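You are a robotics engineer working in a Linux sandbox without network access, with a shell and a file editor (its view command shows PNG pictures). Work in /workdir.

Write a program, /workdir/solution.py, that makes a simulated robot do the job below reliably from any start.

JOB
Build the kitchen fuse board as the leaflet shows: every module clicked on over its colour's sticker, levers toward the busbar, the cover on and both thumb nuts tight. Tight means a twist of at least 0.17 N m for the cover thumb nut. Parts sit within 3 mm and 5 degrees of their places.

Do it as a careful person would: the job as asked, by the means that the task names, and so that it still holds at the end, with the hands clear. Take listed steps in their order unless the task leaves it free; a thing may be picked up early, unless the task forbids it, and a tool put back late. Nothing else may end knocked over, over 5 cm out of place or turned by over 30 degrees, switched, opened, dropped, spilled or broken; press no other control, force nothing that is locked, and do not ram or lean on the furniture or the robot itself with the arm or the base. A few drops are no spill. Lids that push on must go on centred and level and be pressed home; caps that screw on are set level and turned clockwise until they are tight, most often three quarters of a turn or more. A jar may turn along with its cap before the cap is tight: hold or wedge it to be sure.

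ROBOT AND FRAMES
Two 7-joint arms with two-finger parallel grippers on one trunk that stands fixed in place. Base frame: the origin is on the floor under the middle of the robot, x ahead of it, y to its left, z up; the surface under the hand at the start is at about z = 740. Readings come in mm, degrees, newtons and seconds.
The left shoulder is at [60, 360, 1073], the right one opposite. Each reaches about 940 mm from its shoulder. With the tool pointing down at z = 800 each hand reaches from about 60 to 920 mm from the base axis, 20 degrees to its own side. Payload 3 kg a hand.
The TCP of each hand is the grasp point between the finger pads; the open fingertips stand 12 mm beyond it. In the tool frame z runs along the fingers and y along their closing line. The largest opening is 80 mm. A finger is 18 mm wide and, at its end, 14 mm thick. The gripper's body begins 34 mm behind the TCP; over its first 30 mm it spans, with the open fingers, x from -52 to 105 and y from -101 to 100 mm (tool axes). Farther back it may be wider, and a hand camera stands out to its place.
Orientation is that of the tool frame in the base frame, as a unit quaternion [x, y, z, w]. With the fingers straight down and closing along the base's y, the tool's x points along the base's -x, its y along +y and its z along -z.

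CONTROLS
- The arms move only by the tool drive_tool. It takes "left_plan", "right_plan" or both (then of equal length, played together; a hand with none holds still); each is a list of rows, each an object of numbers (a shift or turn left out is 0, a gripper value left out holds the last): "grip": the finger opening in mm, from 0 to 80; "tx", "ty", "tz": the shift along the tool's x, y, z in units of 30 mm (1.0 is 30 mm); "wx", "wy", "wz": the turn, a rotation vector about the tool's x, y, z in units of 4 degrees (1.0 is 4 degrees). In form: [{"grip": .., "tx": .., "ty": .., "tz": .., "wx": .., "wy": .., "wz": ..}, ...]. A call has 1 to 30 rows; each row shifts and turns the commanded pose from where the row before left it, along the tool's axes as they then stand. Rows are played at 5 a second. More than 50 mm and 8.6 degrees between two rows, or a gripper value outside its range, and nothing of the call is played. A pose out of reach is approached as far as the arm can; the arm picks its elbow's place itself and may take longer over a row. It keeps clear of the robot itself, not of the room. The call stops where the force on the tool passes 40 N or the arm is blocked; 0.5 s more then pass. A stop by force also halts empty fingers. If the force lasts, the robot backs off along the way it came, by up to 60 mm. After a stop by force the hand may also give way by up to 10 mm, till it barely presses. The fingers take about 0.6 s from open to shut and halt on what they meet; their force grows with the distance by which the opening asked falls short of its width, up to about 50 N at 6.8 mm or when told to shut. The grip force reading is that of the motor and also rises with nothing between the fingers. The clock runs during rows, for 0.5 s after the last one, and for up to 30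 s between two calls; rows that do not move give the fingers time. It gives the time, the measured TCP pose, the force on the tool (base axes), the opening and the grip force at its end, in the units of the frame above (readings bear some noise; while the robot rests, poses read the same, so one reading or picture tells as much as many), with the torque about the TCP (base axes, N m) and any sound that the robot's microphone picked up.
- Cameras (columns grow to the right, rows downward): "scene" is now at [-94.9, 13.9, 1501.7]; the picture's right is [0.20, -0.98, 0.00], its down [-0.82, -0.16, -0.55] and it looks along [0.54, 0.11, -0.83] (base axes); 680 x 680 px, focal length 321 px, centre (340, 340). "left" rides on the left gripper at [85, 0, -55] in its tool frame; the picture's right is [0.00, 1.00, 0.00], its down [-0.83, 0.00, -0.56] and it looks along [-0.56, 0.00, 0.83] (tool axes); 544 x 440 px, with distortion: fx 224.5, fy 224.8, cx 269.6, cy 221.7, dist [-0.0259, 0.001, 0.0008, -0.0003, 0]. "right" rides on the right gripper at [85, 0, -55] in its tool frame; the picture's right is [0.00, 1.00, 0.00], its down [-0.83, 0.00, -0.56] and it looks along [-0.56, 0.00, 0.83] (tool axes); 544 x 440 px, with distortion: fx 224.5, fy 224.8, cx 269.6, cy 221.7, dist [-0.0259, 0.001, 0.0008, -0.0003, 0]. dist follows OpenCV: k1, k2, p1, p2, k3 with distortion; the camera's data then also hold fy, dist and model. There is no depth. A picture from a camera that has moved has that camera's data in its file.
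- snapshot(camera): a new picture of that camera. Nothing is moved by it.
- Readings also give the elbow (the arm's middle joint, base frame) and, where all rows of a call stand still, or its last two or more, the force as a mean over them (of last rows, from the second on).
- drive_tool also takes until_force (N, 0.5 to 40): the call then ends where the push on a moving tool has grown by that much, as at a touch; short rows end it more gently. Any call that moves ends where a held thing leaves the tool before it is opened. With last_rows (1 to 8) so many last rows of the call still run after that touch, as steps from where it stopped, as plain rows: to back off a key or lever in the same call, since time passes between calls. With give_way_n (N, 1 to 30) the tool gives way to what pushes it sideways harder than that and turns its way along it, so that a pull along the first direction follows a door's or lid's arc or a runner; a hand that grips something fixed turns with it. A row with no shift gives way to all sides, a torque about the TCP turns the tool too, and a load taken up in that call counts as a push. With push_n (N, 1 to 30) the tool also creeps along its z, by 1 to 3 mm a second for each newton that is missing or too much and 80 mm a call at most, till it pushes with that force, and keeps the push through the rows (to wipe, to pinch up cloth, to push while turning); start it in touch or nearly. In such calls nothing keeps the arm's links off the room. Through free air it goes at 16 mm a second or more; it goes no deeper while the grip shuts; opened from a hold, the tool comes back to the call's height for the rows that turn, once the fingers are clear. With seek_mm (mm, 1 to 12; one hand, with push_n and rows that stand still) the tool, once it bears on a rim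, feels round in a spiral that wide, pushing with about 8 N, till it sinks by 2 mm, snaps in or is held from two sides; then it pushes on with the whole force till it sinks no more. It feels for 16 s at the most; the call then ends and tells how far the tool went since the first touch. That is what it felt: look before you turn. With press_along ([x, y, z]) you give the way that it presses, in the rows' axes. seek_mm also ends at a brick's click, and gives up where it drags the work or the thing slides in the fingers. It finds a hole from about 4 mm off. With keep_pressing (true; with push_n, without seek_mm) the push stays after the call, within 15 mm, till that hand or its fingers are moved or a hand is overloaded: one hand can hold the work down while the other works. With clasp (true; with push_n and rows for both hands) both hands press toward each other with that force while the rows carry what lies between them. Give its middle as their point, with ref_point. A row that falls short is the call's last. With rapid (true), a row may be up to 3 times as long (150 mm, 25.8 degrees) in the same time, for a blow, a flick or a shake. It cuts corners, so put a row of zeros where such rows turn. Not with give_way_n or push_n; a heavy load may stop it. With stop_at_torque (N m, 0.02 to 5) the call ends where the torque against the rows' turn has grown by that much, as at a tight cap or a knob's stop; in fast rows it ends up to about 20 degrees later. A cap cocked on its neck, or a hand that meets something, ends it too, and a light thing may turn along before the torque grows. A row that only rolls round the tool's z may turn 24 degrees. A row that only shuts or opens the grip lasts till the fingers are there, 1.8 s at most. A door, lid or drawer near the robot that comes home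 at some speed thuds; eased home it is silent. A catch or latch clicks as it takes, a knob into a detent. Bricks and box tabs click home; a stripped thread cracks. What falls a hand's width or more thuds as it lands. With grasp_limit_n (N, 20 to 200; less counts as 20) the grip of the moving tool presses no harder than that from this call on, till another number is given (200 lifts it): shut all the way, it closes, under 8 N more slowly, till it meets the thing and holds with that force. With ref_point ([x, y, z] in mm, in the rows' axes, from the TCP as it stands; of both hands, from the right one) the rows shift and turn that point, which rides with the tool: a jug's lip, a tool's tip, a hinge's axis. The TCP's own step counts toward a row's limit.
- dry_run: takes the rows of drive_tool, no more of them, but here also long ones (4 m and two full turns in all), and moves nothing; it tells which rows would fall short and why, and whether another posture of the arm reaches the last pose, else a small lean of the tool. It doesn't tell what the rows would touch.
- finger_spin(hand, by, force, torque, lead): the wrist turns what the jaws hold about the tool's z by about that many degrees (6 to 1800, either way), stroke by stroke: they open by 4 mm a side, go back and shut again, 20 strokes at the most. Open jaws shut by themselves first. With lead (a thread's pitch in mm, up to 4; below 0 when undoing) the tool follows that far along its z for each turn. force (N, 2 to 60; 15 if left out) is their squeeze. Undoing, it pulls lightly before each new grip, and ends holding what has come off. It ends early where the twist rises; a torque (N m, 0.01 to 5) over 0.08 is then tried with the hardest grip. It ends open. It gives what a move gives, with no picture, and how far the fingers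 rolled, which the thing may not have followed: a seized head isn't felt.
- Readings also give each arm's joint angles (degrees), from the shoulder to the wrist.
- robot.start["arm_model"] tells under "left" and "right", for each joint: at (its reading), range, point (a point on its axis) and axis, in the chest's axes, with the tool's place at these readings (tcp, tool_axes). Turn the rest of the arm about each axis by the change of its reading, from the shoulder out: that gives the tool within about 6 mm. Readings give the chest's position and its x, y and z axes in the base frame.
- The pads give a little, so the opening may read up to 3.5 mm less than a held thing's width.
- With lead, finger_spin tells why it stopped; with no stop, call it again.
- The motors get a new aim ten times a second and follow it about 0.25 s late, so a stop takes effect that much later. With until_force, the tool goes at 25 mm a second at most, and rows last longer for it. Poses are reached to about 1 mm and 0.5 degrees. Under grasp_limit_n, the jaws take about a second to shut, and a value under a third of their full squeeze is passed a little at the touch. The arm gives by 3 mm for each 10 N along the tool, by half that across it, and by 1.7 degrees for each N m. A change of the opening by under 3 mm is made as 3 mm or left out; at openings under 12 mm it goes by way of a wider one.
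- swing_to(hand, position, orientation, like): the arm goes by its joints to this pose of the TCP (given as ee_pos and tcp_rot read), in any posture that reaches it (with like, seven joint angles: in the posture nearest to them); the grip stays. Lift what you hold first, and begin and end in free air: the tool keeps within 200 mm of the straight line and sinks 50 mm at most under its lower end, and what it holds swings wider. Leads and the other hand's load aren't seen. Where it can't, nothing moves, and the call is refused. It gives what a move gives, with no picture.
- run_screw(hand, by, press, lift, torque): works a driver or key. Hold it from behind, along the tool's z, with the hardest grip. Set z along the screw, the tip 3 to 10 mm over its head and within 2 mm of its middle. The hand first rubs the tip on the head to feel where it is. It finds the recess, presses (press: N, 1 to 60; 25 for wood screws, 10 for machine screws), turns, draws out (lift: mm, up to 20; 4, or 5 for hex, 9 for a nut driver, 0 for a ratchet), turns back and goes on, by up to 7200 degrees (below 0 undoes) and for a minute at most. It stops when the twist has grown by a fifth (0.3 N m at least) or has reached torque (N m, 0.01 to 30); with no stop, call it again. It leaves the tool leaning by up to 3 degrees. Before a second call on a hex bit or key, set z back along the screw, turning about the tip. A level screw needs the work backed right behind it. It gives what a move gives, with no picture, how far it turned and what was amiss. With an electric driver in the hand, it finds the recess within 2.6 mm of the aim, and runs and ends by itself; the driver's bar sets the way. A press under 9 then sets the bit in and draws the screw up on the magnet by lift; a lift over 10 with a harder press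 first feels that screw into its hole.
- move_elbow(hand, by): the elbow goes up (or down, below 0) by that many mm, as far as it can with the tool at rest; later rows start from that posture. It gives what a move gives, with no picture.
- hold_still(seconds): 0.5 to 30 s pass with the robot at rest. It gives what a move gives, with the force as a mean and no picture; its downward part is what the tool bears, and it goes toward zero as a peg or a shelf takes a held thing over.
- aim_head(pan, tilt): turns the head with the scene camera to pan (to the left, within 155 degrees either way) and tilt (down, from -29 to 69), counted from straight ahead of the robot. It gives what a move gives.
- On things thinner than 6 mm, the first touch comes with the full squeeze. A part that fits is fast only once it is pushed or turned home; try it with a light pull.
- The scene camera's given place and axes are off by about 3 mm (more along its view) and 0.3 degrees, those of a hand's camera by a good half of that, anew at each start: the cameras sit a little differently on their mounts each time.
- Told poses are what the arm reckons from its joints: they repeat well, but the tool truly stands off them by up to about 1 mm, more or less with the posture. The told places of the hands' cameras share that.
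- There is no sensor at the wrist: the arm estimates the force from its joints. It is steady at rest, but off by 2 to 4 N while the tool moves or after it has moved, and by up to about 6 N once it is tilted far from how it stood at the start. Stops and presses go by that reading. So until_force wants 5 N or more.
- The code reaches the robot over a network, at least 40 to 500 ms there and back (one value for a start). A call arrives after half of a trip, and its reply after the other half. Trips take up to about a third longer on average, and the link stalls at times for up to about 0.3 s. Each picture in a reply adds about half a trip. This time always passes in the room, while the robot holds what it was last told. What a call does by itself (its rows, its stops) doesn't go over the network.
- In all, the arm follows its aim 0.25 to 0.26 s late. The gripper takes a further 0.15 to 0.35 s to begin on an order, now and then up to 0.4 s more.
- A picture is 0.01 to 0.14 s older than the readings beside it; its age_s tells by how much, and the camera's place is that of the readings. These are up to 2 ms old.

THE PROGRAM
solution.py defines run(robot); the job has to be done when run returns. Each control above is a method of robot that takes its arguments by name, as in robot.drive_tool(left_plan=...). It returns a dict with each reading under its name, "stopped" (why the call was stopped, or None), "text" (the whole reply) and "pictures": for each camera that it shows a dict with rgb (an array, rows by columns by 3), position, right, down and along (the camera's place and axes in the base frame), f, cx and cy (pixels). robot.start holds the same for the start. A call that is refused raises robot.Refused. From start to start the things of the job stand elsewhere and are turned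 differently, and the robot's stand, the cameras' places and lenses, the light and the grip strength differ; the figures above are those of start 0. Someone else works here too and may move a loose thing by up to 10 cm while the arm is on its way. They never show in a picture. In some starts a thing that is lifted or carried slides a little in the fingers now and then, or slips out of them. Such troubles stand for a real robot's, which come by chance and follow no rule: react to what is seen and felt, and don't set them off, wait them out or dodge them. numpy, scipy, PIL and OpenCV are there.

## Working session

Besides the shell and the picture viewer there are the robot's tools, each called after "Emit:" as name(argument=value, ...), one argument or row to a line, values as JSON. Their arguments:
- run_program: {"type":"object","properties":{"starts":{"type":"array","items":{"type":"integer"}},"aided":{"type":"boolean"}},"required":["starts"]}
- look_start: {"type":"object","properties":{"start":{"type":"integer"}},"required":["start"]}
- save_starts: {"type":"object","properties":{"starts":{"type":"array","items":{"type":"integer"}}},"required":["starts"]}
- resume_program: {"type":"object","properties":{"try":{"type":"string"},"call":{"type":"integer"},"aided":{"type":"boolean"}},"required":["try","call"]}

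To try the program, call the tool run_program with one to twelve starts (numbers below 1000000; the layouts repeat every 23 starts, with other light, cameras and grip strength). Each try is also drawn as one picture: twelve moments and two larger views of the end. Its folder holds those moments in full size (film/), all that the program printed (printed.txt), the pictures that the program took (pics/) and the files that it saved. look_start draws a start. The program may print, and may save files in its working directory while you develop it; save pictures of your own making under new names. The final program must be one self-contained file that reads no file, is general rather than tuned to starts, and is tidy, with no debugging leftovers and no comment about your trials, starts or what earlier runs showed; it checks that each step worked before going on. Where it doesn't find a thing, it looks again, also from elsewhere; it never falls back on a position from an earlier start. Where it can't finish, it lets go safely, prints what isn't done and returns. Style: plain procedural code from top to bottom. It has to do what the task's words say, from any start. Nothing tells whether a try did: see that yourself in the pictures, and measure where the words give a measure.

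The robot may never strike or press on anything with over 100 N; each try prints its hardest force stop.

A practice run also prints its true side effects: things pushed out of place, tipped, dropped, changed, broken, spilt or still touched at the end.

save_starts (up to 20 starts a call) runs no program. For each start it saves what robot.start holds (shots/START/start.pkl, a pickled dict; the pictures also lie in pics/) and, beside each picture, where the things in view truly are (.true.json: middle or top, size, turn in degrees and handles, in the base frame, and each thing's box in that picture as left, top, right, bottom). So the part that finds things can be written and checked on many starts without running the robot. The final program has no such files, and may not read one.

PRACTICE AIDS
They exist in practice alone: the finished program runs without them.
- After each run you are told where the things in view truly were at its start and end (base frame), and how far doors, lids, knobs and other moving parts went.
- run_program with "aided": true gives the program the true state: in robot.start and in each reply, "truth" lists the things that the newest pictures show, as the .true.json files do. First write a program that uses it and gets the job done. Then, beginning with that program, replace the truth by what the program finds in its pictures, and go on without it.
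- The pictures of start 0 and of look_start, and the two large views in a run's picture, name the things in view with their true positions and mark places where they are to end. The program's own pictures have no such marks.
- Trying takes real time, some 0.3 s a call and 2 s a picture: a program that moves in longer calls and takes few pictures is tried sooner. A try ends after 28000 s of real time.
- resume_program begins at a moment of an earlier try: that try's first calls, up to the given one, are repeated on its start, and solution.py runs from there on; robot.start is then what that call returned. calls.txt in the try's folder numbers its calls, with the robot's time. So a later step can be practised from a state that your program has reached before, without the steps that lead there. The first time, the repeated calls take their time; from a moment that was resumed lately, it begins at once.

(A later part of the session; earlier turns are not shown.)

```bash
cd /workdir && cat src/00_head.py src/10_geometry.py src/20_models.py
```

```text
"""Builds the kitchen fuse board in the leaflet's order."""
from functools import lru_cache

import cv2
import numpy as np
from scipy.spatial.transform import Rotation

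JOB = {}                                   # all that is known during one run
MODELS = {}
GRASPS = {}
SIDE = {'left': 1, 'right': -1}
SHOULDER = (60.0, 360.0, 1073.0)
STRETCH = 712                              # the farthest that a wrist gets from its shoulder
EASY_LOW = np.array([-150, -90, -150, 30, -150, -25, -209.0])
EASY_HIGH = np.array([150, 95, 150, 168, 150, 170, 119.0])
CAMERA_AT, CAMERA_LEAN = (85.2, 0.0, -55.4), -34.2
COLOURS = ('table', 'white', 'grey', 'dark', 'red', 'yellow', 'orange', 'pink', 'purple', 'blue', 'green')

# Places in the case: x along the rail from the red end, y from the busbar toward the notches.
RAIL = (('red', -81, 2), ('yellow', -45, 2), ('dark', -18, 1), ('purple', 0, 1), ('blue', 18, 1), ('orange', 36, 1),
        ('pink', 54, 1), ('green', 72, 1), ('white', 90, 1))
SOCKETS = {'earth bar': (-45.0, 57.8), 'neutral bar': (45.0, 57.8)}
BUSBAR = (10.0, -53.0)
STUDS = ((-104.0, 56.0), (104.0, -56.0))

BODY_ROW = 380                             # below this row of its picture the hand hides the view
FINGER_EDGES = (((9.05, 1.5, 9.53), (9.05, 13.2, 9.53)), ((9.05, 9.15, 8), (9.05, 9.15, -4.1)),
                ((9.05, 14.21, 8), (9.05, 14.21, -4.1)), ((7.5, 8.02, -5.63), (-5, 8.02, -5.63)),
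                ((-8.07, 1.5, -5.63), (-8.07, 6.1, -5.63)), ((9.05, 3, -5.63), (9.05, 8.1, -5.63)),
                ((9.05, 17.02, -8), (10, 24, -20)))

# Log colour ratios (red over green, blue over green) of the paints, against white.
HUES = {'red': (1.1, -0.05), 'yellow': (0.22, -1.1), 'orange': (0.7, -0.55), 'pink': (0.62, 0.3), 'purple': (0.55, 1.0),
        'blue': (-0.5, 0.8), 'green': (-0.8, -0.62)}
WARMTH = (0.72, -0.69)                     # the way in which sunlight shifts them
CELL, LAYER, LAYERS = 2.5, 4.0, 22         # the grid in which things are searched
UPRIGHT, SIDES, ENDS, TOP = [(0, 0, 0)], [(0, 90, 0), (0, -90, 0)], [(90, 0, 0), (-90, 0, 0)], [(0, 180, 0)]
TWO_WAY = ('grommet', 'end stop', 'white module', 'earth bar', 'neutral bar')   # the same when turned end for end
SEARCH_ORDER = (('case', 'cover'),
                ('busbar', 'earth bar', 'neutral bar', *(colour + ' module' for colour in HUES)),
                ('dark module', 'white module', 'end stop'), ('nut', 'grommet'))
LEAST_MERIT = 0.07
AREA = (120, -600), (1080, 600)            # the part of the room that is searched
FARTHEST = 990                             # no hand gets at a thing that is farther ahead
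TALLEST = 300                              # nothing on the table is taken to be higher
LEAFLET_SLOPE = 1.8                        # the leaflet leans back, which the views from above cannot tell
MARGINS = (12, 7, 4, 2.5, 1.5, 0.6)        # the steps in which clearance is measured
LET_GO = {'grommet': 8, 'cover': 19}       # how far above its seat the fingers may have to leave a thing
RELEASE = 4                                # by how much they open there

# Where the left hand stands for each survey picture (x, y, yaw, pitch); the right hand stands 400 mm to its right.
SURVEY = ((330, 300, 0, 20), (330, 100, 0, 20), (500, 100, 0, 34), (500, 300, 0, 34), (620, 300, 180, 34), (620, 100, 180, 34),
          (800, 100, 180, 34), (800, 300, 180, 34))
SURVEY_HEIGHT = 1050
PARK = (380, 460, 1330)
# How far above its seat a thing begins to enter it.
ENTRY = {'grommet': 23, 'busbar': 11, 'earth bar': 8, 'neutral bar': 8, 'cover': 20, 'nut': 14}
HOVER = 85                                 # from this height over its seat a thing is lined up
GAP = 1.2                                  # by so much more it keeps off its neighbour on the rail until it snaps on
PRESS = 45                                 # N

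# ---------------------------------------------------------------- poses (4 x 4, mm and degrees)

def frame(at=(0, 0, 0), turn=(0, 0, 0)):
    """Pose from a place and a rotation vector."""
    pose = np.eye(4)
    pose[:3, :3] = Rotation.from_rotvec(turn, degrees=True).as_matrix()
    pose[:3, 3] = at
    return pose


def flat(x, y, z, yaw=0.0):
    return frame((x, y, z), (0, 0, yaw))


def raised(pose, dz):
    return frame((0, 0, dz)) @ pose


def apply(pose, points):
    return np.asarray(points, float) @ np.swapaxes(pose[..., :3, :3], -1, -2) + pose[..., None, :3, 3]


def rotation_vector(pose):
    return Rotation.from_matrix(pose[..., :3, :3]).as_rotvec(degrees=True)


def wrap(angle):
    return (angle + 180.0) % 360.0 - 180.0


def hand_pose(at, yaw, pitch=0.0):
    """Tool pointing down, closing line level. A positive pitch lifts the camera's side."""
    return flat(*at, yaw) @ frame(turn=(0, 180 + pitch, 0))


def yaw_pitch(tool):
    yaw = np.degrees(np.arctan2(-tool[..., 0, 1], tool[..., 1, 1]))
    return yaw, np.degrees(np.arctan2(tool[..., 2, 0], -tool[..., 2, 2]))

# ---------------------------------------------------------------- what the things look like
# Each thing is a set of coloured blocks in its own frame: z up from its foot, as it stands in the board.

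def block(x, y, z, colour='white'):
    """A span is (from, to), or a half width about zero."""
    spans = [sorted(span) if isinstance(span, tuple) else (-span, span) for span in (x, y, z)]
    return np.array(spans, float).T, COLOURS.index(colour)


def about(middle, half):
    return middle - half, middle + half


def case_blocks():
    blocks = [block(125, 80, (0, 3)), block(125, (-80, -77), (0, 30)), block(125, (77, 80), (0, 10)),
              block(112.3, 17.5, (3, 11.3), 'grey')]
    blocks += [block(about(x, 1.5), 80, (0, 30)) for x in (-123.5, 123.5)]
    blocks += [block(span, (77, 80), (0, 30)) for span in ((-125, -64), (-40, -12), (12, 40), (64, 125))]
    blocks += [block(about(x, units * 9 - 1.5), (-4.9, 17.35), (11, 11.6), colour) for colour, x, units in RAIL]
    blocks += [block(about(x, 6.9), (-13.4, -8.45), (11, 11.6), 'dark') for x in range(-100, 101, 25)]
    for side in (1, -1):
        for x, y in SOCKETS.values():
            blocks += [block(about(x, 27.4), about(y + side * 8.7, 1), (3, 9.4), 'dark'),
                       block(about(x + side * 29, 1.3), about(y, 7.6), (3, 9.4), 'dark')]
        blocks += [block(about(BUSBAR[0] + side * 50, 5.7), about(BUSBAR[1] + y, 1), (3, 14), 'dark') for y in (-5.25, 5.25)]
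        blocks.append(block(about(BUSBAR[0] + side * 72, 1.25), about(BUSBAR[1], 4.7), (3, 11.9), 'dark'))
    for x, y in STUDS:
        blocks += [block(about(x, 4.5), about(y, 4.5), (3, 55), 'yellow'), block(about(x, 2.7), about(y, 2.7), (55, 72), 'grey')]
    return blocks


def module_blocks(colour, units):
    half = units * 9 - 0.5
    blocks = [block(half, 40, (6, 48)), block(half, (18, 40), (0, 6)), block(half, (-40, -18), (0, 6)),
              block(half, 22.5, (48, 66))]
    if colour != 'white':
        blocks += [block(half - 2, (-12.8, -5), (66, 73.7), colour), block(half - 0.6, (15.1, 21.2), (66, 66.3), colour),
                   block(half - 1.6, (-5, 2.8), (66, 66.3), 'dark')]
    return blocks


def bar_blocks(colour):
    return [block(6.9, 27, (0, 22), colour), block(4, 24, (22, 31), 'yellow'),
            *(block(2, about(y, 2), (31, 32.8), 'grey') for y in range(-20, 21, 8))]


def kind_blocks():
    kinds = {colour + ' module': module_blocks(colour, units) for colour, _, units in RAIL}
    kinds['case'] = case_blocks()
    kinds['cover'] = [block(125, (23, 80), (0, 28)), block(125, (-80, -23), (0, 28)), block((99.6, 125), 23, (0, 28)),
                      block((-125, -99.6), 23, (0, 28)), block(62, (38, 66), (28, 28.3), 'yellow')]
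    kinds['grommet'] = [block(5.8, 11.5, (3, 22.8), 'dark')] + [block(span, 14.7, (0, 22.8), 'dark') for span in ((2.2, 5.8), (-5.8, -2.2))]
    kinds['busbar'] = [block(69.9, 3.65, (0, 27), 'yellow')]
    kinds['busbar'] += [block(about(x, 2.4), (3.65, 12.25), (22.8, 24), 'orange') for x in range(-64, 63, 18)]
    kinds['earth bar'], kinds['neutral bar'] = bar_blocks('green'), bar_blocks('blue')
    kinds['end stop'] = [block(4.5, 24, (6, 38), 'grey')] + [block(4.5, span, (0, 6), 'grey') for span in ((18, 24), (-24, -18))]
    kinds['nut'] = [block(x, y, (0, 16), 'dark') for x, y in ((11, 4.6), (8.4, 8.4), (4.6, 11))]
    kinds['nut'] += [block(x, y, (16, 16.3), 'yellow') for x, y in ((3, (2.8, 4.6)), (3, (-4.6, -2.8)), ((2.8, 4.6), 3), ((-4.6, -2.8), 3))]
    return kinds


def holder(points, boxes):
    """For each point the last box that holds it, or -1."""
    inside = ((points[:, None] > boxes[:, 0]) & (points[:, None] < boxes[:, 1])).all(2)
    return np.where(inside.any(1), len(boxes) - 1 - inside[:, ::-1].argmax(1), -1)


def spread(low, high, spacing):
    count = max(1, int(round((high - low) / spacing)))
    return low + (np.arange(count) + 0.5) / count * (high - low)


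def edge_samples(boxes, colours, spacing):
    """Points on the edges that show, and the edges' directions."""
    points, axes = [], []
    for box in boxes:
        for axis in np.flatnonzero(box[1] - box[0] > 1.9):
            spans = [spread(box[0, k] + 0.5, box[1, k] - 0.5, spacing) if k == axis else box[:, k] for k in range(3)]
            points.append(np.stack(np.meshgrid(*spans), -1).reshape(-1, 3))
            axes += [axis] * len(points[-1])
    points, axes, unit = np.concatenate(points), np.array(axes), np.eye(3)
    around = np.stack([holder(points + 0.1 * (a * unit[axes - 1] + b * unit[axes - 2]), boxes)
                       for a in (1, -1) for b in (1, -1)], 1)
    shows = (around >= 0).sum(1) % 2 == 1
    shows |= (around < 0).any(1) & (np.diff(np.sort(np.append(colours, -1)[around], 1)) > 0).all(1, where=[False, True, True])
    return points[shows], unit[axes[shows]]


def face_samples(boxes, colours, spacing):
    """Points on the outer faces, with their normals and colours."""
    points, normals, paints = [], [], []
    for box, colour in zip(boxes, colours):
        for axis in range(3):
            for end in (0, 1):
                spans = [box[end:end + 1, k] if k == axis else spread(box[0, k], box[1, k], spacing) for k in range(3)]
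                grid = np.stack(np.meshgrid(*spans), -1).reshape(-1, 3)
                normal = np.eye(3)[axis] * (2 * end - 1)
                grid = grid[holder(grid + 0.1 * normal, boxes) < 0]
                if np.delete(box[1] - box[0], axis).min() > 1:
                    points += list(grid)
                    normals += [normal] * len(grid)
                    paints += [colour] * len(grid)
    return np.array(points), np.array(normals), np.array(paints)


def rings_of(kind):
    """The round edges of a thing, all level: x, y, z and radius."""
    if kind.endswith('module') and kind != 'white module':
        return [(x, y, 48.1, 4) for x in ((-9, 9) if kind in ('red module', 'yellow module') else (0,)) for y in (-31, 31)]
    return {'cover': [(x, y, 28.1, 3.5) for x, y in STUDS],
            'nut': [(0, 0, 16, 12), (0, 0, 0, 12), (0, 0, 16.3, 4.8), (0, 0, 16.3, 2.7)]}.get(kind, [])


def ring_samples(x, y, z, radius):
    turn = np.linspace(0, 2 * np.pi, int(3 * radius) + 6, endpoint=False)
    return np.c_[x + radius * np.cos(turn), y + radius * np.sin(turn), z + 0 * turn], np.c_[-np.sin(turn), np.cos(turn), 0 * turn]


def build_model(kind, blocks):
    boxes, colours = np.array([box for box, _ in blocks]), np.array([colour for _, colour in blocks])
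    size = np.ptp(boxes.reshape(-1, 3), axis=0).max()
    spacing = 5.0 if size > 200 else 3.0 if size > 60 else 2.0
    straight = [] if kind == 'nut' else [edge_samples(boxes, colours, 0.8 * spacing)]
    edges, directions = (np.concatenate(part) for part in zip(*straight, *(ring_samples(*ring) for ring in rings_of(kind))))
    faces, normals, paints = face_samples(boxes, colours, spacing)
    MODELS[kind] = {'boxes': boxes, 'colours': colours, 'edges': edges, 'directions': directions, 'faces': faces, 'normals': normals,
                    'paints': paints, 'middle': (edges.min(0) + edges.max(0)) / 2, 'radius': np.linalg.norm(np.ptp(edges, axis=0)) / 2}


def add_to_case(kind, seat):
    """From now on the thing counts as a part of the case."""
    case, part = MODELS['case'], MODELS[kind]
    build_model('case', [*zip(case['boxes'], case['colours']), *zip(np.sort(apply(seat, part['boxes']), 1), part['colours'])])


@lru_cache(maxsize=200)
def finger_boxes(gap):
    steps = ((9.1, 14.3, (-6, 12)), (9.3, 18, (-10, -6)), (9.6, 21, (-15, -10)), (10, 24, (-20, -15)), (10.3, 25.5, (-25, -20)),
             (10.5, 26.5, (-36, -25)))
    return np.array([block(half, (side * gap / 2, side * (gap / 2 + thick)), z)[0] for side in (1, -1) for half, thick, z in steps])


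@lru_cache
def body_boxes():
    """The gripper's body, its camera and the wrist in the tool frame."""
    spans = ((19, 102, (-46, -34)), ((-52, 33), 102, (-75, -45)), (33, 102, (-100, -75)), ((72, 96), 17, (-84, -50)),
             ((30, 115), 17, (-92, -66)), (48, 48, (-150, -100)))
    return np.array([block(*span)[0] for span in spans])


def crosses(points, directions, boxes, reach=1.0):
    """Whether the rays from the points meet any of the boxes within reach times their length."""
    directions = np.where(abs(directions) < 1e-6, 1e-6, directions).astype(np.float32)
    enter, leave = np.float32(0), np.float32(reach)
    for k in range(3):
        low, high = ((boxes[:, end, k] - points[:, k, None]).astype(np.float32) / directions[..., k, None] for end in (0, 1))
        enter, leave = np.maximum(enter, np.minimum(low, high)), np.minimum(leave, np.maximum(low, high))
    return (enter < leave).any(1)


def grown(boxes, margin):
    return boxes + np.array([-margin, margin])[:, None]


def corners(boxes):
    return boxes[..., np.arange(8)[:, None] >> [0, 1, 2] & 1, [0, 1, 2]].reshape(-1, 3)
```

```bash
cd /workdir && cat src/30_vision.py src/35_search.py
```

```text
# ---------------------------------------------------------------- pictures and fitting models to them

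def project(view, points):
    """Pixel places and depths."""
    local = (points - view['camera'][:3, 3]) @ view['camera'][:3, :3]
    depth = np.maximum(local[..., 2:], 1.0)
    return local[..., :2] / depth * view['focal'] + view['centre'], depth[..., 0]


def sample(image, pixels, method=cv2.INTER_LINEAR):
    """Image values at a rows x columns array of pixel places."""
    return cv2.remap(image, pixels.astype(np.float32), None, method, borderMode=cv2.BORDER_REPLICATE)


def make_view(picture, hand, tcp, gap):
    """An undistorted picture with the poses of its camera and of the tool that carries it."""
    focal, centre = picture['f'], np.array([picture['cx'], picture['cy']]) - 0.5
    lens = np.array([[focal, 0, centre[0]], [0, picture.get('fy', focal), centre[1]], [0, 0, 1]])
    maps = cv2.initUndistortRectifyMap(lens, np.array(picture.get('dist', np.zeros(5))), None,
                                       np.array([[focal, 0, centre[0]], [0, focal, centre[1]], [0, 0, 1]]),
                                       picture['rgb'].shape[1::-1], cv2.CV_32FC1)
    axes = Rotation.from_matrix(np.array([picture[axis] for axis in ('right', 'down', 'along')]).T).as_matrix()
    tool = frame(tcp)
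    tool[:3, :3] = axes @ JOB['mounts'][hand][:3, :3].T
    return {'image': cv2.remap(np.ascontiguousarray(picture['rgb']), *maps, cv2.INTER_CUBIC), 'focal': focal, 'centre': centre,
            'hand': hand, 'gap': gap, 'tool': tool, 'camera': tool @ JOB['mounts'][hand]}


def edge_offsets(view, pixels, normals, blur):
    """How far along its normal the picture's edge lies from each pixel place, and how sure that is (0 to 1)."""
    if 'smooth' not in view:
        view['smooth'] = cv2.GaussianBlur(255 * (view['image'] / np.float32(255)) ** 0.75, (0, 0), 0.5).astype(np.float16)
    steps = np.arange(-int(2.5 * blur + 2), int(2.5 * blur + 2) + 0.1, 0.5)
    across = pixels[:, None] + steps[:, None] * normals[:, None]
    smooth = view['smooth'].astype(np.float32)
    profile = sum(sample(smooth, across + aside * normals[:, None, ::-1] * [1, -1], cv2.INTER_CUBIC) for aside in (-1, 0, 1)) / 3
    slope = np.linalg.norm(profile[:, 2:] - profile[:, :-2], axis=2)
    before, peak, after = slope[:, :-2], slope[:, 1:-1], slope[:, 2:]
    strength = np.where((peak > before) & (peak >= after) & (peak > 4), peak / (peak + 18), 0)
    place = steps[2:-2] + np.clip(0.25 * (before - after) / np.minimum(before - 2 * peak + after, -1e-6), -0.5, 0.5)
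    weight = strength * np.exp(-0.5 * (place / blur) ** 2)
    return (weight * place).sum(1) / (weight.sum(1) + 1e-9), weight.max(1)


def in_sight(view, points, things):
    """Which points the camera sees past the hand and the given things."""
    pixels, depth = project(view, points)
    eye = view['camera'][:3, 3]
    seen = (depth > 25) & (pixels > 5).all(1) & (pixels < [view['image'].shape[1] - 6, BODY_ROW]).all(1)
    screens = [(view['tool'], grown(finger_boxes(view['gap']), 1.2))]
    screens += [(thing['pose'], grown(MODELS[thing['kind']]['boxes'], -0.1)) for thing in things]
    for pose, boxes in screens:
        inward = np.linalg.inv(pose)
        local, bounds = apply(inward, points), np.array([[boxes[:, 0].min(0), boxes[:, 1].max(0)]])
        rays = apply(inward, [eye]) - local
        near = np.flatnonzero(seen & crosses(local, rays, bounds))
        seen[near] = ~crosses(local[near], rays[near], boxes)
    return seen


def showing_edges(view, thing, others):
    """The edges that a picture can show: of black things only the outline."""
    model = MODELS[thing['kind']]
    seen = in_sight(view, apply(thing['pose'], model['edges']), [thing, *others])
    if thing['kind'] in ('grommet', 'nut'):
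        eye = apply(np.linalg.inv(thing['pose']), [view['camera'][:3, 3]])
        brass = (thing['kind'] == 'nut') & (np.hypot(*model['edges'][:, :2].T) < 6)
        seen &= brass | ~crosses(model['edges'], model['edges'] - eye, grown(model['boxes'], -0.4))
    return seen


def edge_terms(view, points, directions, centre, blur):
    """Offsets of the picture's edges, their weights, and how the model's edges move with a shift or a turn about centre."""
    pixels, depth = project(view, points)
    along = project(view, points + 0.1 * directions)[0] - pixels
    length = np.linalg.norm(along, axis=1, keepdims=True) + 1e-9
    normals = along[:, ::-1] * [1, -1] / length
    offsets, weights = edge_offsets(view, pixels, normals, blur)
    gradient = np.c_[normals * view['focal'], -((pixels - view['centre']) * normals).sum(1)] / depth[:, None] @ view['camera'][:3, :3].T
    return offsets, weights, np.minimum(1, length[:, 0] * 15), np.c_[gradient, np.radians(np.cross(points - centre, gradient))]


def fit(thing, views, freedom, others=(), blurs=(3, 2, 1.5, 1, 0.7, 0.7), axes=np.eye(3)):
    """The thing with its pose drawn onto the edges in the views. freedom: expected shifts and turns, along and about axes."""
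    model, pose = MODELS[thing['kind']], thing['pose']
    centre = apply(pose, [model['middle']])[0]
    basis = np.kron(np.eye(2), axes) * freedom
    change, normal, sharpness = np.zeros(6), np.eye(6), 0.0
    for count, blur in enumerate(blurs):
        points, directions = apply(pose, model['edges']), model['directions'] @ pose[:3, :3].T
        if count % 3 == 0:
            sights = [showing_edges(view, dict(thing, pose=pose), others) for view in views]
        normal, pull, found, sought = np.eye(6), -change, 0.0, 1e-9
        for view, seen in zip(views, sights):
            if seen.sum() > 4:
                offsets, weights, shares, rates = edge_terms(view, points[seen], directions[seen], centre, blur)
                found, sought = found + weights @ shares, sought + shares.sum()
                rates = rates @ basis
                weighted = rates.T * weights * shares / max(blur, 0.7) ** 2
                normal, pull = normal + weighted @ rates, pull + weighted @ offsets
        change = change + np.linalg.solve(normal, pull)
        step = basis @ change
        pose = frame(centre + step[:3], step[3:]) @ frame(-centre) @ thing['pose']
        sharpness = found / sought
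    return dict(thing, pose=pose, sharpness=sharpness, samples=sought, doubt=np.sqrt(np.diag(np.linalg.inv(normal))) * freedom)


def edge_support(view, points, directions, moves):
    """For each of the moves (poses in the base frame), how well the moved edges lie on edges of the picture (0 to 1)."""
    smooth = cv2.GaussianBlur(255 * (view['image'] / np.float32(255)) ** 0.75, (0, 0), 0.8)
    across, down = (cv2.Sobel(smooth, -1, *order) / 8 for order in ((1, 0), (0, 1)))
    tensor = np.dstack([(across * across).sum(2), 2 * (across * down).sum(2), (down * down).sum(2)])
    along = project(view, points + 0.1 * directions)[0] - project(view, points)[0]
    length = np.linalg.norm(along, axis=1) + 1e-9
    x, y = along[:, 1] / length, -along[:, 0] / length
    shares, support = np.minimum(1, 15 * length), []
    for first in range(0, len(moves), 1000):
        values = sample(tensor, project(view, apply(moves[first:first + 1000], points))[0])
        slope = np.sqrt(np.maximum((values * np.float32(np.c_[x * x, x * y, y * y])).sum(2), 0))
        support.append(slope / (slope + 10) @ shares / shares.sum())
    return np.concatenate(support)


def likely_poses(thing, view, others, axes, spans, count):
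    """Poses from which to fit a thing that may have moved. spans: the shifts and turns to try, along and about the axes."""
    model, seen = MODELS[thing['kind']], showing_edges(view, thing, others)
    if seen.sum() < 10:
        return []
    seen = np.flatnonzero(seen)[::seen.sum() // 200 + 1]
    steps = np.stack(np.meshgrid(*spans, indexing='ij'), -1).reshape(-1, 6)
    moves, centre = np.tile(np.eye(4), (len(steps), 1, 1)), centre_of(thing)
    moves[:, :3, :3] = Rotation.from_rotvec(steps[:, 3:] @ axes.T, degrees=True).as_matrix()
    moves[:, :3, 3] = centre + steps[:, :3] @ axes.T - moves[:, :3, :3] @ centre
    support = edge_support(view, apply(thing['pose'], model['edges'][seen]), model['directions'][seen] @ thing['pose'][:3, :3].T, moves)
    steps[:, 3:] *= np.radians(model['radius'])
    poses = []
    for _ in range(count):
        best = support.argmax()
        poses.append(moves[best] @ thing['pose'])
        support[np.linalg.norm(steps - steps[best], axis=1) < 3] = 0
    return poses


def calibrate(view):
    """How the camera really sits on the hand, from the open fingers' edges in its picture."""
    share = np.linspace(0, 1, 10)[:, None]
    ends = np.array(FINGER_EDGES, float) + [0, view['gap'] / 2, 0]
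    ends = np.concatenate([ends, ends * [1, -1, 1]])
    points = apply(view['tool'], (ends[:, :1] * (1 - share) + ends[:, 1:] * share).reshape(-1, 3))
    directions = np.repeat(ends[:, 1] - ends[:, 0], 10, 0) @ view['tool'][:3, :3].T
    directions /= np.linalg.norm(directions, axis=1, keepdims=True)
    grey = cv2.GaussianBlur(view['image'].astype(np.float32).mean(2), (0, 0), 1)
    slopes = np.dstack([cv2.Sobel(grey, -1, 0, 1), -cv2.Sobel(grey, -1, 1, 0)]) / 8
    along = project(view, points + 0.1 * directions)[0] - project(view, points)[0]
    shifts = np.stack(np.meshgrid(*[np.arange(-7, 7.1, 0.7)] * 3), -1).reshape(-1, 3)
    slope = abs((sample(slopes, project(view, points + shifts[:, None])[0]) * along).sum(2)) / np.linalg.norm(along, axis=1)
    shift = shifts[(slope / (slope + 8)).mean(1).argmax()]
    for blur in (1.5, 1, 1, 0.7, 0.7):
        offsets, weights, _, rates = edge_terms(view, points + shift, directions, 0, blur)
        weighted = rates[:, :3].T * weights
        shift = shift + np.linalg.solve(weighted @ rates[:, :3] + 0.1 * np.eye(3), weighted @ offsets)
    return -shift @ view['tool'][:3, :3]

# ---------------------------------------------------------------- finding things

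def chroma(image):
    logs = np.log(image.astype(np.float32) + 12)
    return logs[..., ::2] - logs[..., 1:2]


def ground_grid(low, high, step):
    return np.stack(np.meshgrid(np.arange(low[0], high[0], step), np.arange(low[1], high[1], step), [JOB['table']]), -1)[:, :, 0]


def balance(hand, views):
    """Learns how white and the table look in this hand's camera."""
    ground = ground_grid((220, -250), (900, 250), 6).reshape(-1, 3)
    pixels = np.concatenate([view['image'][tuple(project(view, ground[in_sight(view, ground, [])])[0].astype(int).T[::-1])]
                             for view in views if view['hand'] == hand])
    tints = chroma(pixels)
    level = np.where(pixels.max(1) < 248, pixels.min(1), 0)
    white = np.median(tints[level >= np.percentile(level, 93)], 0)
    table = np.median(tints[np.linalg.norm(tints - white, axis=1) > 0.12], 0)
    for _ in range(3):
        table = tints[np.linalg.norm(tints - table, axis=1) < 0.07].mean(0)
    JOB['tints'][hand] = white, table - white


def like(tints, hue, shares, width, leeway=0.0):
    """How near the tints are to some share of the hue. With leeway, warmer or cooler light matters less."""
    squeeze = np.float32(np.eye(2) - leeway * np.outer(WARMTH, WARMTH))
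    tints, hue = tints @ squeeze, np.float32(hue) @ squeeze
    share = np.clip(tints @ hue / (hue @ hue), *shares)
    return np.exp(-0.5 * ((tints - share[..., None] * hue) ** 2).sum(2) / width ** 2)


def memberships(view):
    """For each pixel, how much it looks like each of COLOURS (0 to 255)."""
    if 'colours' not in view:
        white, table = JOB['tints'][view['hand']]
        image = cv2.GaussianBlur(view['image'], (0, 0), 0.6)
        tint, level = chroma(image) - white, image.max(2).astype(np.float32)
        strength = np.linalg.norm(tint, axis=2)

        tabletop, plain = like(tint, table, (0.75, 1.6), 0.065, 0.6), like(tint, table, (-0.2, 0.1), 0.07, 0.5)
        level /= np.median(level[tabletop > 0.5]) if (tabletop > 0.5).mean() > 0.03 else 0.6 * np.median(level)
        layers = [tabletop * (1 - plain) * np.clip(level * 8 - 0.8, 0, 1), plain * np.clip(level * 2 - 0.7, 0, 1),
                  plain * np.clip(level * 4 - 0.8, 0, 1) * np.clip(2.6 - level, 0.4, 1),
                  like(tint, table, (-0.4, 0.2), 0.14) * np.clip(2.0 - level * 2, 0.15, 1)]
        layers += [like(tint, HUES[name], (0.4, 1.5), 0.04 + 0.16 * strength) * np.clip(strength * 8 - 0.8, 0, 1) * (1 - tabletop)
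                   for name in COLOURS[4:]]
        view['colours'] = (255 * np.dstack(layers)).astype(np.uint8)
    return view['colours']


def open_pixels(view):
    """For each pixel the cosine of its ray against straight down, and 0 where the hand is in the way."""
    rows, columns = np.indices(view['image'].shape[:2])
    rays = np.dstack([(columns - view['centre'][0]) / view['focal'], (rows - view['centre'][1]) / view['focal'], 0 * rows + 1])
    steep = np.clip(-rays @ view['camera'][2, :3] / np.linalg.norm(rays, axis=2), 0, 1).astype(np.float32)
    steep[BODY_ROW:] = 0
    for box in grown(finger_boxes(view['gap']), 1.5):
        outline = project(view, apply(view['tool'], corners(box)))[0]
        cv2.fillConvexPoly(steep, cv2.convexHull(outline.astype(np.int32)), 0)
    return steep


def plane_picture(view, image, low, size, step, height):
    """The image as it falls on a level grid at that height over the table."""
    to_camera = np.linalg.inv(view['camera'])[:3] @ np.array([[step, 0, low[0]], [0, step, low[1]], [0, 0, JOB['table'] + height], [0, 0, 1]])
    lens = np.array([[view['focal'], 0, view['centre'][0]], [0, view['focal'], view['centre'][1]], [0, 0, 1]])
    return cv2.warpPerspective(image, lens @ to_camera, size, flags=cv2.INTER_LINEAR | cv2.WARP_INVERSE_MAP)


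def colour_volume(views, low, high):
    """How well the views agree on each colour, at each place over a patch of the table."""
    size = tuple(int(n) for n in np.ceil((np.array(high) - low) / CELL))
    layered = []
    for view in views:
        weight = open_pixels(view) ** 4
        stack = (np.dstack([memberships(view), np.full(weight.shape, 255, np.uint8)]) * weight[..., None]).astype(np.uint8)
        layered.append([np.ascontiguousarray(stack[..., k:k + 4]) for k in (0, 4, 8)])
    volume = np.zeros((LAYERS, size[1], size[0], len(COLOURS)), np.uint8)
    for layer in range(LAYERS):
        total = np.zeros((size[1], size[0], 12), np.uint16)
        for view, images in zip(views, layered):
            total += np.dstack([plane_picture(view, image, low, size, CELL, layer * LAYER) for image in images])
        volume[layer] = total[..., :-1] * (255 / (total[..., -1:] + np.float32(8)))
    return {'values': volume, 'low': np.array(low, float)}


def resting(kind, turn):
    """The pose of a thing that is turned so and rests on the plane z = 0, with its middle over the origin."""
    pose = frame(turn=turn) @ frame(-MODELS[kind]['middle'])
    return raised(pose, -apply(pose, MODELS[kind]['boxes'].reshape(-1, 3))[:, 2].min())


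def template(kind, turn):
    """Points on a resting thing's top with their colours, and points just beside it that must not have those colours."""
    model = MODELS[kind]
    if turn not in model.setdefault('templates', {}):
        pose, half = resting(kind, turn), int(model['radius']) + 10
        heights, paints = np.zeros((2, 2 * half, 2 * half), np.uint8)
        boxes = np.sort(apply(pose, model['boxes']), 1)
        for index in np.argsort(boxes[:, 1, 2], kind='stable'):
            (x0, y0), (x1, y1) = np.round(boxes[index, :, :2] + half).astype(int)
            heights[y0:y1, x0:x1], paints[y0:y1, x0:x1] = round(boxes[index, 1, 2]), model['colours'][index]
        points, colours, weights, anchor = [], [], [], None
        for paint in sorted(set(paints.ravel()) - {0}, key=lambda c: (c > 3, (paints == c).sum() if c > 3 else -int(c))):
            mask = (paints == paint).astype(np.uint8)
            depth = cv2.distanceTransform(mask, cv2.DIST_L2, 3)
            tops = cv2.dilate(heights * mask, np.ones((11, 11), np.uint8))
            beside = (tops > 0) & (cv2.dilate(mask, np.ones((5, 5), np.uint8)) == 0) & (heights <= tops + 1)
            for area, levels, sign in ((depth >= min(1.9, depth.max()), heights, 1.0), (beside, tops, -0.7)):
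                rows, columns = np.nonzero(area)
                count = int(np.clip(mask.sum() ** 0.5, 6, 40))
                chosen = np.random.default_rng(0).permutation(len(rows))[:count]
                points += [(columns[k] + 0.5 - half, rows[k] + 0.5 - half, levels[rows[k], columns[k]]) for k in chosen]
                colours += [paint] * len(chosen)
                weights += [sign * count ** -0.4] * len(chosen)
            if anchor is None or paint > 3 and depth.max() > 1.8:
                row, column = np.unravel_index(depth.argmax(), depth.shape)
                anchor = np.array([column + 0.5 - half, row + 0.5 - half, 0]), int(round(heights[row, column] / LAYER)), paint
        rows, columns = np.nonzero(abs(cv2.distanceTransform((paints == 0).astype(np.uint8), cv2.DIST_L2, 3) - 7) < 1)
        chosen = np.random.default_rng(0).permutation(len(rows))[:16]
        points += [(columns[k] + 0.5 - half, rows[k] + 0.5 - half, min(8, heights.max())) for k in chosen]
        colours += [0] * len(chosen)
        weights = np.float32(weights + [0.4 * np.clip(weights, 0, None).sum() / len(chosen)] * len(chosen))
        model['templates'][turn] = (np.array(points) - anchor[0], np.array(colours), weights / weights.clip(0).sum() / 255,
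                                    frame(-anchor[0]) @ pose, anchor[1:])
    return model['templates'][turn]


def proposals(volume, kind, turn, allowed, count):
    """The best places for a thing resting that way."""
    points, colours, weights, pose, (layer, paint) = template(kind, turn)
    values = volume['values']
    likeness = (values[min(layer, LAYERS - 1), :, :, paint] * allowed).ravel()
    cells = np.argsort(-likeness.astype(int), kind='stable')[:6000 if paint <= 3 else 1500]
    cells = cells[likeness[cells] > 25].astype(np.int32)
    rows, columns = np.divmod(cells, values.shape[2])
    period = 360 if turn not in UPRIGHT else 1 if kind == 'nut' else 180 if kind in TWO_WAY else 360
    yaws = np.arange(0, period, min(10, 220 / MODELS[kind]['radius']))
    scores = np.zeros((len(yaws), len(cells)), np.float32)
    for k, yaw in enumerate(yaws):
        x, y, z = np.round(apply(flat(0, 0, 0, yaw), points) / [CELL, CELL, LAYER]).astype(np.int32).T
        offsets = (((np.minimum(z, LAYERS - 1) * values.shape[1] + y) * values.shape[2] + x) * len(COLOURS) + colours).astype(np.int32)
        scores[k] = values.take(cells[:, None] * len(COLOURS) + offsets, mode='clip') @ weights
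    found = []
    while len(found) < count and scores.size and scores.max() > 0.1:
        k, cell = np.unravel_index(scores.argmax(), scores.shape)
        x, y = volume['low'] + CELL * np.array([columns[cell], rows[cell]])
        found.append({'kind': kind, 'pose': flat(x, y, JOB['table'], yaws[k]) @ pose, 'match': float(scores[k, cell])})
        scores[np.ix_(abs(wrap(yaws - yaws[k])) < 35, np.hypot(rows - rows[cell], columns - columns[cell]) < 6)] = 0
    return found


def colour_match(thing, views, others):
    """How well the faces that the views show have the model's colours (0 to 1)."""
    model = MODELS[thing['kind']]
    points, normals = apply(thing['pose'], model['faces'][::3]), model['normals'][::3] @ thing['pose'][:3, :3].T
    sums, areas = np.zeros((2, len(COLOURS)))
    for view in views:
        rays = view['camera'][:3, 3] - points
        facing = (normals * rays).sum(1) / np.linalg.norm(rays, axis=1)
        seen = np.flatnonzero(facing > 0.2)
        seen = seen[in_sight(view, points[seen], [thing, *others])]
        columns, rows = np.round(project(view, points[seen])[0]).astype(int).T
        paints = model['paints'][::3][seen]
        shaded = np.where(paints == 1, 2, paints)
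        likeness = np.maximum(memberships(view)[rows, columns, paints], memberships(view)[rows, columns, shaded]) / 255
        np.add.at(sums, paints, likeness * facing[seen])
        np.add.at(areas, paints, facing[seen])
    return (sums / (areas + 1e-9)) @ areas ** 0.4 / ((areas ** 0.4).sum() + 1e-9)


def centre_of(thing):
    return apply(thing['pose'], [MODELS[thing['kind']]['middle']])[0]


def nearby(point, things, distance):
    return [thing for thing in things if np.linalg.norm(centre_of(thing) - point) < distance + MODELS[thing['kind']]['radius']]


def overlaps(thing, others):
    for other in nearby(centre_of(thing), others, MODELS[thing['kind']]['radius']):
        for one, two in ((thing, other), (other, thing)):
            model = MODELS[one['kind']]
            points = apply(np.linalg.inv(two['pose']) @ one['pose'], (model['faces'] - 2.5 * model['normals'])[::5])
            bounds = MODELS[two['kind']]['boxes']
            if (holder(points, grown(np.array([[bounds[:, 0].min(0), bounds[:, 1].max(0)]]), -1.0)) >= 0).mean() > 0.08:
                return True
    return False


def best_views(views, thing, count):
    points = apply(thing['pose'], MODELS[thing['kind']]['edges'][::12])
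    merit = [in_sight(view, points, []).mean() / np.linalg.norm(view['camera'][:3, 3] - centre_of(thing)) ** 2 for view in views]
    return [views[k] for k in np.argsort(merit)[::-1][:count]]


def ways_to_rest(kind):
    if kind in ('case', 'cover'):
        return UPRIGHT
    if kind == 'busbar':
        return UPRIGHT + ENDS
    if kind in ('grommet', 'end stop', 'white module', 'earth bar', 'neutral bar'):
        return UPRIGHT + SIDES[:1]
    if kind == 'nut':
        return UPRIGHT
    return UPRIGHT + SIDES


def candidates(volume, views, kind, others, allowed, count):
    """Places where a thing of that kind may be, fitted and rated."""
    tried = []
    for turn in ways_to_rest(kind):
        tried += [thing for thing in proposals(volume, kind, turn, allowed, 3 * count + 3) if not overlaps(thing, others)][:2 * count + 1]
    fitted = []
    for thing in tried:
        if thing['match'] > 0.35 * max(other['match'] for other in tried):
            chosen, around = best_views(views, thing, 5), nearby(centre_of(thing), others, 120)
            thing = fit(thing, chosen, np.array([3, 3, 0.3, 0.05, 0.05, 5]), around)
            thing['colour'] = colour_match(thing, chosen, around)
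            usual = 0.85 if kind == 'busbar' and thing['pose'][2, 2] < 0.5 else 1.0
            fitted.append(dict(thing, merit=usual * thing['match'] ** 0.5 * thing['colour'] * thing['sharpness']))
    return fitted


def search(volume, views, kinds, others, allowed):
    """One thing for each of the kinds, as far as they are seen, apart from each other and from the others."""
    found = []
    for group in SEARCH_ORDER:
        wanted, free = [kind for kind in kinds if kind in group], allowed.astype(np.uint8)
        if 'case' not in group:
            free &= 1 - cv2.morphologyEx((volume['values'][0, :, :, 0] < 50).astype(np.uint8), cv2.MORPH_OPEN, np.ones((50, 50), np.uint8))
        free[:, max(0, int((FARTHEST - volume['low'][0]) / CELL)):] = 0
        for other in [*others, *found]:
            outline = (apply(other['pose'], MODELS[other['kind']]['edges'])[:, :2] - volume['low']) / CELL
            cv2.fillConvexPoly(free, cv2.convexHull(np.round(outline).astype(np.int32)), 0)
        fitted = [thing for kind in dict.fromkeys(wanted)
                  for thing in candidates(volume, views, kind, [*others, *found], free, wanted.count(kind))]
        JOB.setdefault('debug', []).extend(fitted)  #dev
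        for thing in sorted(fitted, key=lambda thing: -thing['merit']):
            if thing['kind'] in wanted and thing['merit'] > LEAST_MERIT and not overlaps(thing, [*others, *found]):
                wanted.remove(thing['kind'])
                found.append(thing)
    return found


def table_outline(volume):
    """The cells of the volume's grid that lie over the table."""
    top = cv2.morphologyEx((volume['values'][0, :, :, 0] > 128).astype(np.uint8), cv2.MORPH_OPEN, np.ones((7, 7), np.uint8))
    _, labels, stats, _ = cv2.connectedComponentsWithStats(top)
    large = np.flatnonzero(stats[1:, 4] > 0.1 * stats[1:, 4].max()) + 1
    return cv2.fillConvexPoly(np.zeros_like(top), cv2.convexHull(cv2.findNonZero(np.isin(labels, large).astype(np.uint8))), 1)
```

```bash
cd /workdir && cat src/40_arm.py src/50_obstacles.py
```

```text
# ---------------------------------------------------------------- arm kinematics

def forward(hand, joints):
    """Tool poses, joint axes and joint places for an array of joint readings."""
    model = JOB['arms'][hand]
    pose = np.tile(JOB['chest'], (len(joints), 1, 1))
    axes, places = [], []
    for k in range(7):
        axis, point = np.array(model['axis'][k]), np.array(model['point'][k])
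        axes.append(pose[:, :3, :3] @ axis)
        places.append(pose[:, :3, :3] @ point + pose[:, :3, 3])
        step = np.tile(np.eye(4), (len(joints), 1, 1))
        turn = np.outer(joints[:, k] - model['at'][k], axis / np.linalg.norm(axis))
        step[:, :3, :3] = Rotation.from_rotvec(turn, degrees=True).as_matrix()
        step[:, :3, 3] = point - step[:, :3, :3] @ point
        pose = pose @ step
    tool = np.eye(4)
    tool[:3, :3], tool[:3, 3] = np.array(model['tool_axes']).T, model['tcp']
    return pose @ tool, np.stack(axes, 1), np.stack(places, 1)


def bearing(hand, tool):
    offset = tool[..., :2, 3] - [SHOULDER[0], SIDE[hand] * SHOULDER[1]]
    return np.degrees(np.arctan2(offset[..., 1], offset[..., 0]))


def stretch(hand, tool):
    """How far from its shoulder the wrist has to be for the tool to have that pose."""
    offset = np.multiply(SHOULDER, (1, SIDE[hand], 1)) - apply(tool, [(0, 0, -207)])[0]
    along = offset @ tool[:3, 2]
    return np.hypot(along, np.sqrt(offset @ offset - along ** 2) - 88)


def inverse(hand, tools):
    """Elbow-up joint angles for an array of tool poses, and how easy each is (degrees to spare, below 0: out of reach)."""
    low, high = np.array(JOB['arms'][hand]['range']).T
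    low, high = np.maximum(low, EASY_LOW), np.minimum(high, EASY_HIGH)
    azimuth, yaw = bearing(hand, tools), yaw_pitch(tools)[0]
    joints = np.tile([0.0, 25, 0, 105, 0, 50, 0], (len(tools), 1))
    joints[:, 0] = -SIDE[hand] * azimuth
    middle = (low[6] + high[6]) / 2
    joints[:, 6] = middle + wrap(SIDE[hand] * (yaw - azimuth) - middle)
    for _ in range(25):
        pose, axes, places = forward(hand, joints)
        miss = np.c_[(tools[:, :3, 3] - pose[:, :3, 3]) / 300,
                     np.radians(rotation_vector(tools[:, :3, :3] @ np.swapaxes(pose[:, :3, :3], 1, 2)))]
        jacobian = np.concatenate([np.cross(axes, pose[:, None, :3, 3] - places) / 300, axes], 2)
        jacobian[:, 2] = 0
        normal = np.swapaxes(jacobian, 1, 2) @ jacobian + 0.002 * np.eye(6)
        step = np.degrees(jacobian @ np.linalg.solve(normal, miss[..., None]))[..., 0]
        joints = np.clip(joints + step * np.minimum(1, 20 / (abs(step).max(1, keepdims=True) + 1e-9)), low, high)
    spare = np.minimum(joints - low, high - joints).min(1)
    return joints, np.where(np.linalg.norm(miss, axis=1) < 0.005, spare, -1.0)


# ---------------------------------------------------------------- moving

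def call(control, **arguments):
    JOB['reply'] = getattr(JOB['robot'], control)(**arguments)
    JOB['sounds'] += ''.join(line for line in JOB['reply']['text'].splitlines() if line.startswith('heard'))
    log_call(control, arguments)  #dev


def tool_now(hand):
    pose = frame(JOB['reply'][hand + '_ee_pos'])
    pose[:3, :3] = Rotation.from_quat(JOB['reply'][hand + '_tcp_rot']).as_matrix()
    return pose


def joints_now(hand):
    return np.array(JOB['reply'][hand + '_joint angles'])


def opening(hand):
    return JOB['reply'][hand + '_opening']


def force_now(hand):
    return np.array(JOB['reply'][hand + '_contact_force'])


def rows_through(poses):
    rows = []
    for here, there in zip(poses, poses[1:]):
        step = np.linalg.inv(here) @ there
        values = np.r_[step[:3, 3] / 30, rotation_vector(step) / 4]
        rows.append(dict(zip(('tx', 'ty', 'tz', 'wx', 'wy', 'wz'), map(float, values))))
    return rows


def line(start, end, step=45.0, roll=None):
    """Poses along a straight line; roll is the turn about the vertical, where it is not the shortest."""
    if roll is None:
        roll = wrap(yaw_pitch(end)[0] - yaw_pitch(start)[0])
    rest = rotation_vector(np.linalg.inv(flat(0, 0, 0, roll) @ start) @ end)
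    shift = end[:3, 3] - start[:3, 3]
    count = int(max(1, np.ceil(np.linalg.norm(shift) / step), np.ceil(np.hypot(roll, np.linalg.norm(rest)) / 8.0)))
    poses = []
    for share in np.linspace(0, 1, count + 1):
        pose = flat(0, 0, 0, roll * share) @ start @ frame(turn=rest * share)
        pose[:3, 3] = start[:3, 3] + shift * share
        poses.append(pose)
    return poses


def drive(hand, poses, grip=None, **options):
    """Plays a path; True if it ran to its end."""
    rows = rows_through(poses)
    if grip is not None:
        rows[0]['grip'] = float(grip)
    for first in range(0, len(rows), 30):
        call('drive_tool', **{hand + '_plan': rows[first:first + 30]}, **options)
        if JOB['reply']['stopped'] or 'out of reach' in JOB['reply']['text']:
            return False
    return True


def move(hand, goal, step=45.0, **options):
    return drive(hand, line(tool_now(hand), goal, step), **options)


def set_grip(hand, width, **options):
    call('drive_tool', **{hand + '_plan': [{'grip': float(width)}]}, **options)


def settle(hand, goal, within=0.7):
    """Aims at the goal again until the tool stands there."""
    for _ in range(4):
        if not move(hand, goal):
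            return False
        if np.linalg.norm(tool_now(hand)[:3, 3] - goal[:3, 3]) < within:
            break
    return True


def lower(hand, goal, least, touch=6):
    """Lets the tool down to the least height over the goal, or until it bears; gives the height it got to."""
    rest, aim = force_now(hand)[2], tool_now(hand)[2, 3] - goal[2, 3]
    while aim > least and force_now(hand)[2] < rest + touch:
        step = max(4, 0.6 * (aim - least))
        aim = max(least, aim - step)
        if not move(hand, raised(goal, aim), step=min(5, step / 2), until_force=touch):
            break
    return tool_now(hand)[2, 3] - goal[2, 3]


def press(hand, most):
    """Pushes straight down, giving way sideways, until something snaps in or the force is reached; then eases off."""
    start, shift, snaps = tool_now(hand)[:3, 3], np.zeros(3), JOB['sounds'].count('snap')
    inward = -flat(0, 0, 0, bearing(hand, tool_now(hand)))[:2, 0]
    for _ in range(20):
        push = force_now(hand)
        note('     push', push, 'z %.1f' % (tool_now(hand)[2, 3] - start[2]))  #dev
        if push[2] > most or JOB['sounds'].count('snap') > snaps:
            break
        depth = np.clip((most - push[2]) / 2.5, 0.8, 2.5)
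        step = np.append(0.2 * depth * inward * (push[2] > 3) + np.clip(0.08 * push[:2], -1, 1), -depth)
        if not move(hand, frame(step) @ tool_now(hand)):
            return
        shift += step
    move(hand, frame(tool_now(hand)[:3, 3] - start - shift) @ tool_now(hand))


def swing(hand, goal, joints):
    quaternion = Rotation.from_matrix(goal[:3, :3]).as_quat()
    try:
        call('swing_to', hand=hand, position=goal[:3, 3].tolist(), orientation=quaternion.tolist(), like=joints.tolist())
    except JOB['robot'].Refused as refusal:
        note('swing refused', refusal)  #dev
        return False
    return not JOB['reply']['stopped']


def line_to(hand, goal):
    """Poses along a straight line to the goal, turning the way that keeps the wrist within its range."""
    start, joints = tool_now(hand), inverse(hand, goal[None])[0][0]
    expected = SIDE[hand] * (joints[6] - joints_now(hand)[6]) + bearing(hand, goal) - bearing(hand, start)
    return line(start, goal, roll=expected + wrap(yaw_pitch(goal)[0] - yaw_pitch(start)[0] - expected))


def move_both(goals):
    rows = {hand: rows_through(line_to(hand, goal)) for hand, goal in goals.items()}
    count = max(map(len, rows.values())) + 1
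    rows = {hand: part + [{}] * (count - len(part)) for hand, part in rows.items()}
    for first in range(0, count, 30):
        call('drive_tool', **{hand + '_plan': part[first:first + 30] for hand, part in rows.items()})

# ---------------------------------------------------------------- what stands in the way

def footprint(thing, low, step):
    outline = (apply(thing['pose'], MODELS[thing['kind']]['edges'])[:, :2] - low) / step
    return cv2.convexHull(np.round(outline).astype(np.int32))


def top_of(thing):
    return apply(thing['pose'], MODELS[thing['kind']]['edges'])[:, 2].max() - JOB['table']


def behind_foot(points):
    """How far the points of the leaflet's footprint lie behind its foot, the long side toward the middle of the table."""
    turns = np.radians(np.arange(360))
    ways = np.c_[np.cos(turns), np.sin(turns)]
    depths = points @ ways[ways @ (points.mean(0) - [550, 0]) > 0].T
    depths -= depths.min(0)
    return depths[:, depths.mean(0).argmin()]


def strangers(views, things, over_table):
    """Top points of all else that stands on the table: what no view sees past, apart from the known things."""
    step, low = 2 * CELL, np.array(AREA[0])
    over_table = over_table[::2, ::2]
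    floors = []
    for view in views:
        floor = np.where(memberships(view)[..., 0] > 110, 1, 0).astype(np.uint8)
        floor = np.where(cv2.erode(floor, np.ones((2, 2), np.uint8)) > 0, 255, 0).astype(np.uint8)
        for thing in sorted(things, key=top_of):
            pixels, depth = project(view, apply(thing['pose'], corners(grown(MODELS[thing['kind']]['boxes'], 2))))
            if depth.min() > 30:
                shape = np.zeros_like(floor)
                for box in pixels.reshape(-1, 8, 2):
                    cv2.fillConvexPoly(shape, cv2.convexHull(box.astype(np.int32)), int(255 - top_of(thing)))
                floor = np.maximum(floor, shape)
        floors.append(floor * (open_pixels(view) > 0))
    heights = np.full(over_table.shape, TALLEST, np.float32)
    for height in range(TALLEST - 10, -1, -10):
        votes = sum((plane_picture(view, floor, low, heights.shape[::-1], step, height) >= max(255 - height, 150)).astype(int)
                    for view, floor in zip(views, floors))
        heights[votes >= 2] = height
    known = np.zeros(heights.shape, np.uint8)
    for thing in sorted(things, key=top_of):
        cv2.fillConvexPoly(known, footprint(thing, low, step), int(top_of(thing)) + 20)
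    heights[(heights <= cv2.dilate(known, np.ones((9, 9), np.uint8))) | (cv2.erode(over_table, np.ones((5, 5), np.uint8)) == 0)] = 0
    heights = cv2.dilate(cv2.morphologyEx(heights, cv2.MORPH_OPEN, np.ones((3, 3), np.uint8)), np.ones((2, 2), np.uint8))
    rows, columns = np.nonzero(heights)
    points = np.c_[low[0] + columns * step, low[1] + rows * step, heights[rows, columns]]
    labels = cv2.connectedComponents((heights > 0).astype(np.uint8))[1][rows, columns]
    leaflet = labels == np.bincount(labels, points[:, 2], 1).argmax()
    if leaflet.sum() * step ** 2 > 40000:
        points[leaflet, 2] = np.minimum(points[leaflet, 2], 20 + LEAFLET_SLOPE * behind_foot(points[leaflet, :2]))
    return points + [0, 0, JOB['table']]


def top_points(thing):
    model = MODELS[thing['kind']]
    return apply(thing['pose'], np.concatenate([model['edges'], model['faces'][model['normals'] @ thing['pose'][2, :3] > 0.5]]))


def others_than(*things):
    return [other for other in JOB['things'] if all(other['number'] != thing['number'] for thing in things)]


def obstacles(things):
    """Points that stand for columns down to the table."""
    return np.concatenate([JOB['strangers'], *map(top_points, things)])


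def clearance(pose, boxes, points, most=MARGINS[0]):
    """By how much the boxes, let down from above to that pose, miss the points."""
    extent = apply(pose, corners(grown(boxes, most)))
    low, high = extent.min(0), extent.max(0)
    points = points[(points[:, 2] > low[2]) & (points[:, 0] > low[0]) & (points[:, 0] < high[0])]
    local = apply(np.linalg.inv(pose), points[(points[:, 1] > low[1]) & (points[:, 1] < high[1])])
    for margin in MARGINS:
        if margin <= most:
            local = local[crosses(local, -pose[2, :3], grown(boxes, margin), 1000)]
            if not len(local):
                return margin
    return 0


def over_table(pose, boxes):
    return apply(pose, corners(boxes))[:, 2].min() - JOB['table']


def hand_clearance(tool, gap, points):
    body = clearance(tool, body_boxes(), points)
    return min(body, clearance(tool, finger_boxes(gap), points)) if body > 0.6 else 0


def arm_clearance(hand, joints, points):
    """By how much wrist and forearm, as a chain of balls, miss the table and the points."""
    tool, axes, places = (part[0] for part in forward(hand, joints[None]))
    elbow, wrist = places[3], places[5]
    balls = [(tool[:3, 3] - 200 * tool[:3, 2], 58), (wrist + 70 * axes[5], 58), (wrist - 70 * axes[5], 58), (wrist, 62)]
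    balls += [(wrist + share * (elbow - wrist), 85) for share in (0.3, 0.55, 0.8, 1.0)]
    least = np.inf
    for centre, radius in balls:
        near = points[points[:, 2] > centre[2] - radius - 30] - centre
        near[:, 2] = np.minimum(near[:, 2], 0)
        least = min(least, centre[2] - JOB['table'] - radius, np.linalg.norm(near, axis=1).min(initial=np.inf) - radius)
    return least


def free_spots(points, radius):
    """Open places on the table, the roomiest first."""
    low = np.array(AREA[0])
    free = JOB['over table'].copy()
    cells = np.round((points[:, :2] - low) / CELL).astype(int)
    cells = cells[((cells >= 0) & (cells < free.shape[::-1])).all(1)]
    inland = cv2.distanceTransform(np.pad(free, 1), cv2.DIST_L2, 5)[1:-1, 1:-1] * CELL
    free[:] = 1
    free[cells[:, 1], cells[:, 0]] = 0
    room = np.minimum(cv2.distanceTransform(free, cv2.DIST_L2, 5) * CELL, 130) * (inland > radius + 25)
    rows, columns = np.indices(room.shape)
    x, y = low[0] + columns * CELL, low[1] + rows * CELL
    worth = np.where((room > radius + 12) & (x < 820), room - 0.15 * np.hypot(x - 480, y) + 100, 0)
    spots = []
    while len(spots) < 12 and worth.max() > 0:
        best = np.unravel_index(worth.argmax(), worth.shape)
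        spots.append((x[best], y[best], room[best]))
        worth[np.hypot(x - x[best], y - y[best]) < 60] = 0
    return spots
```

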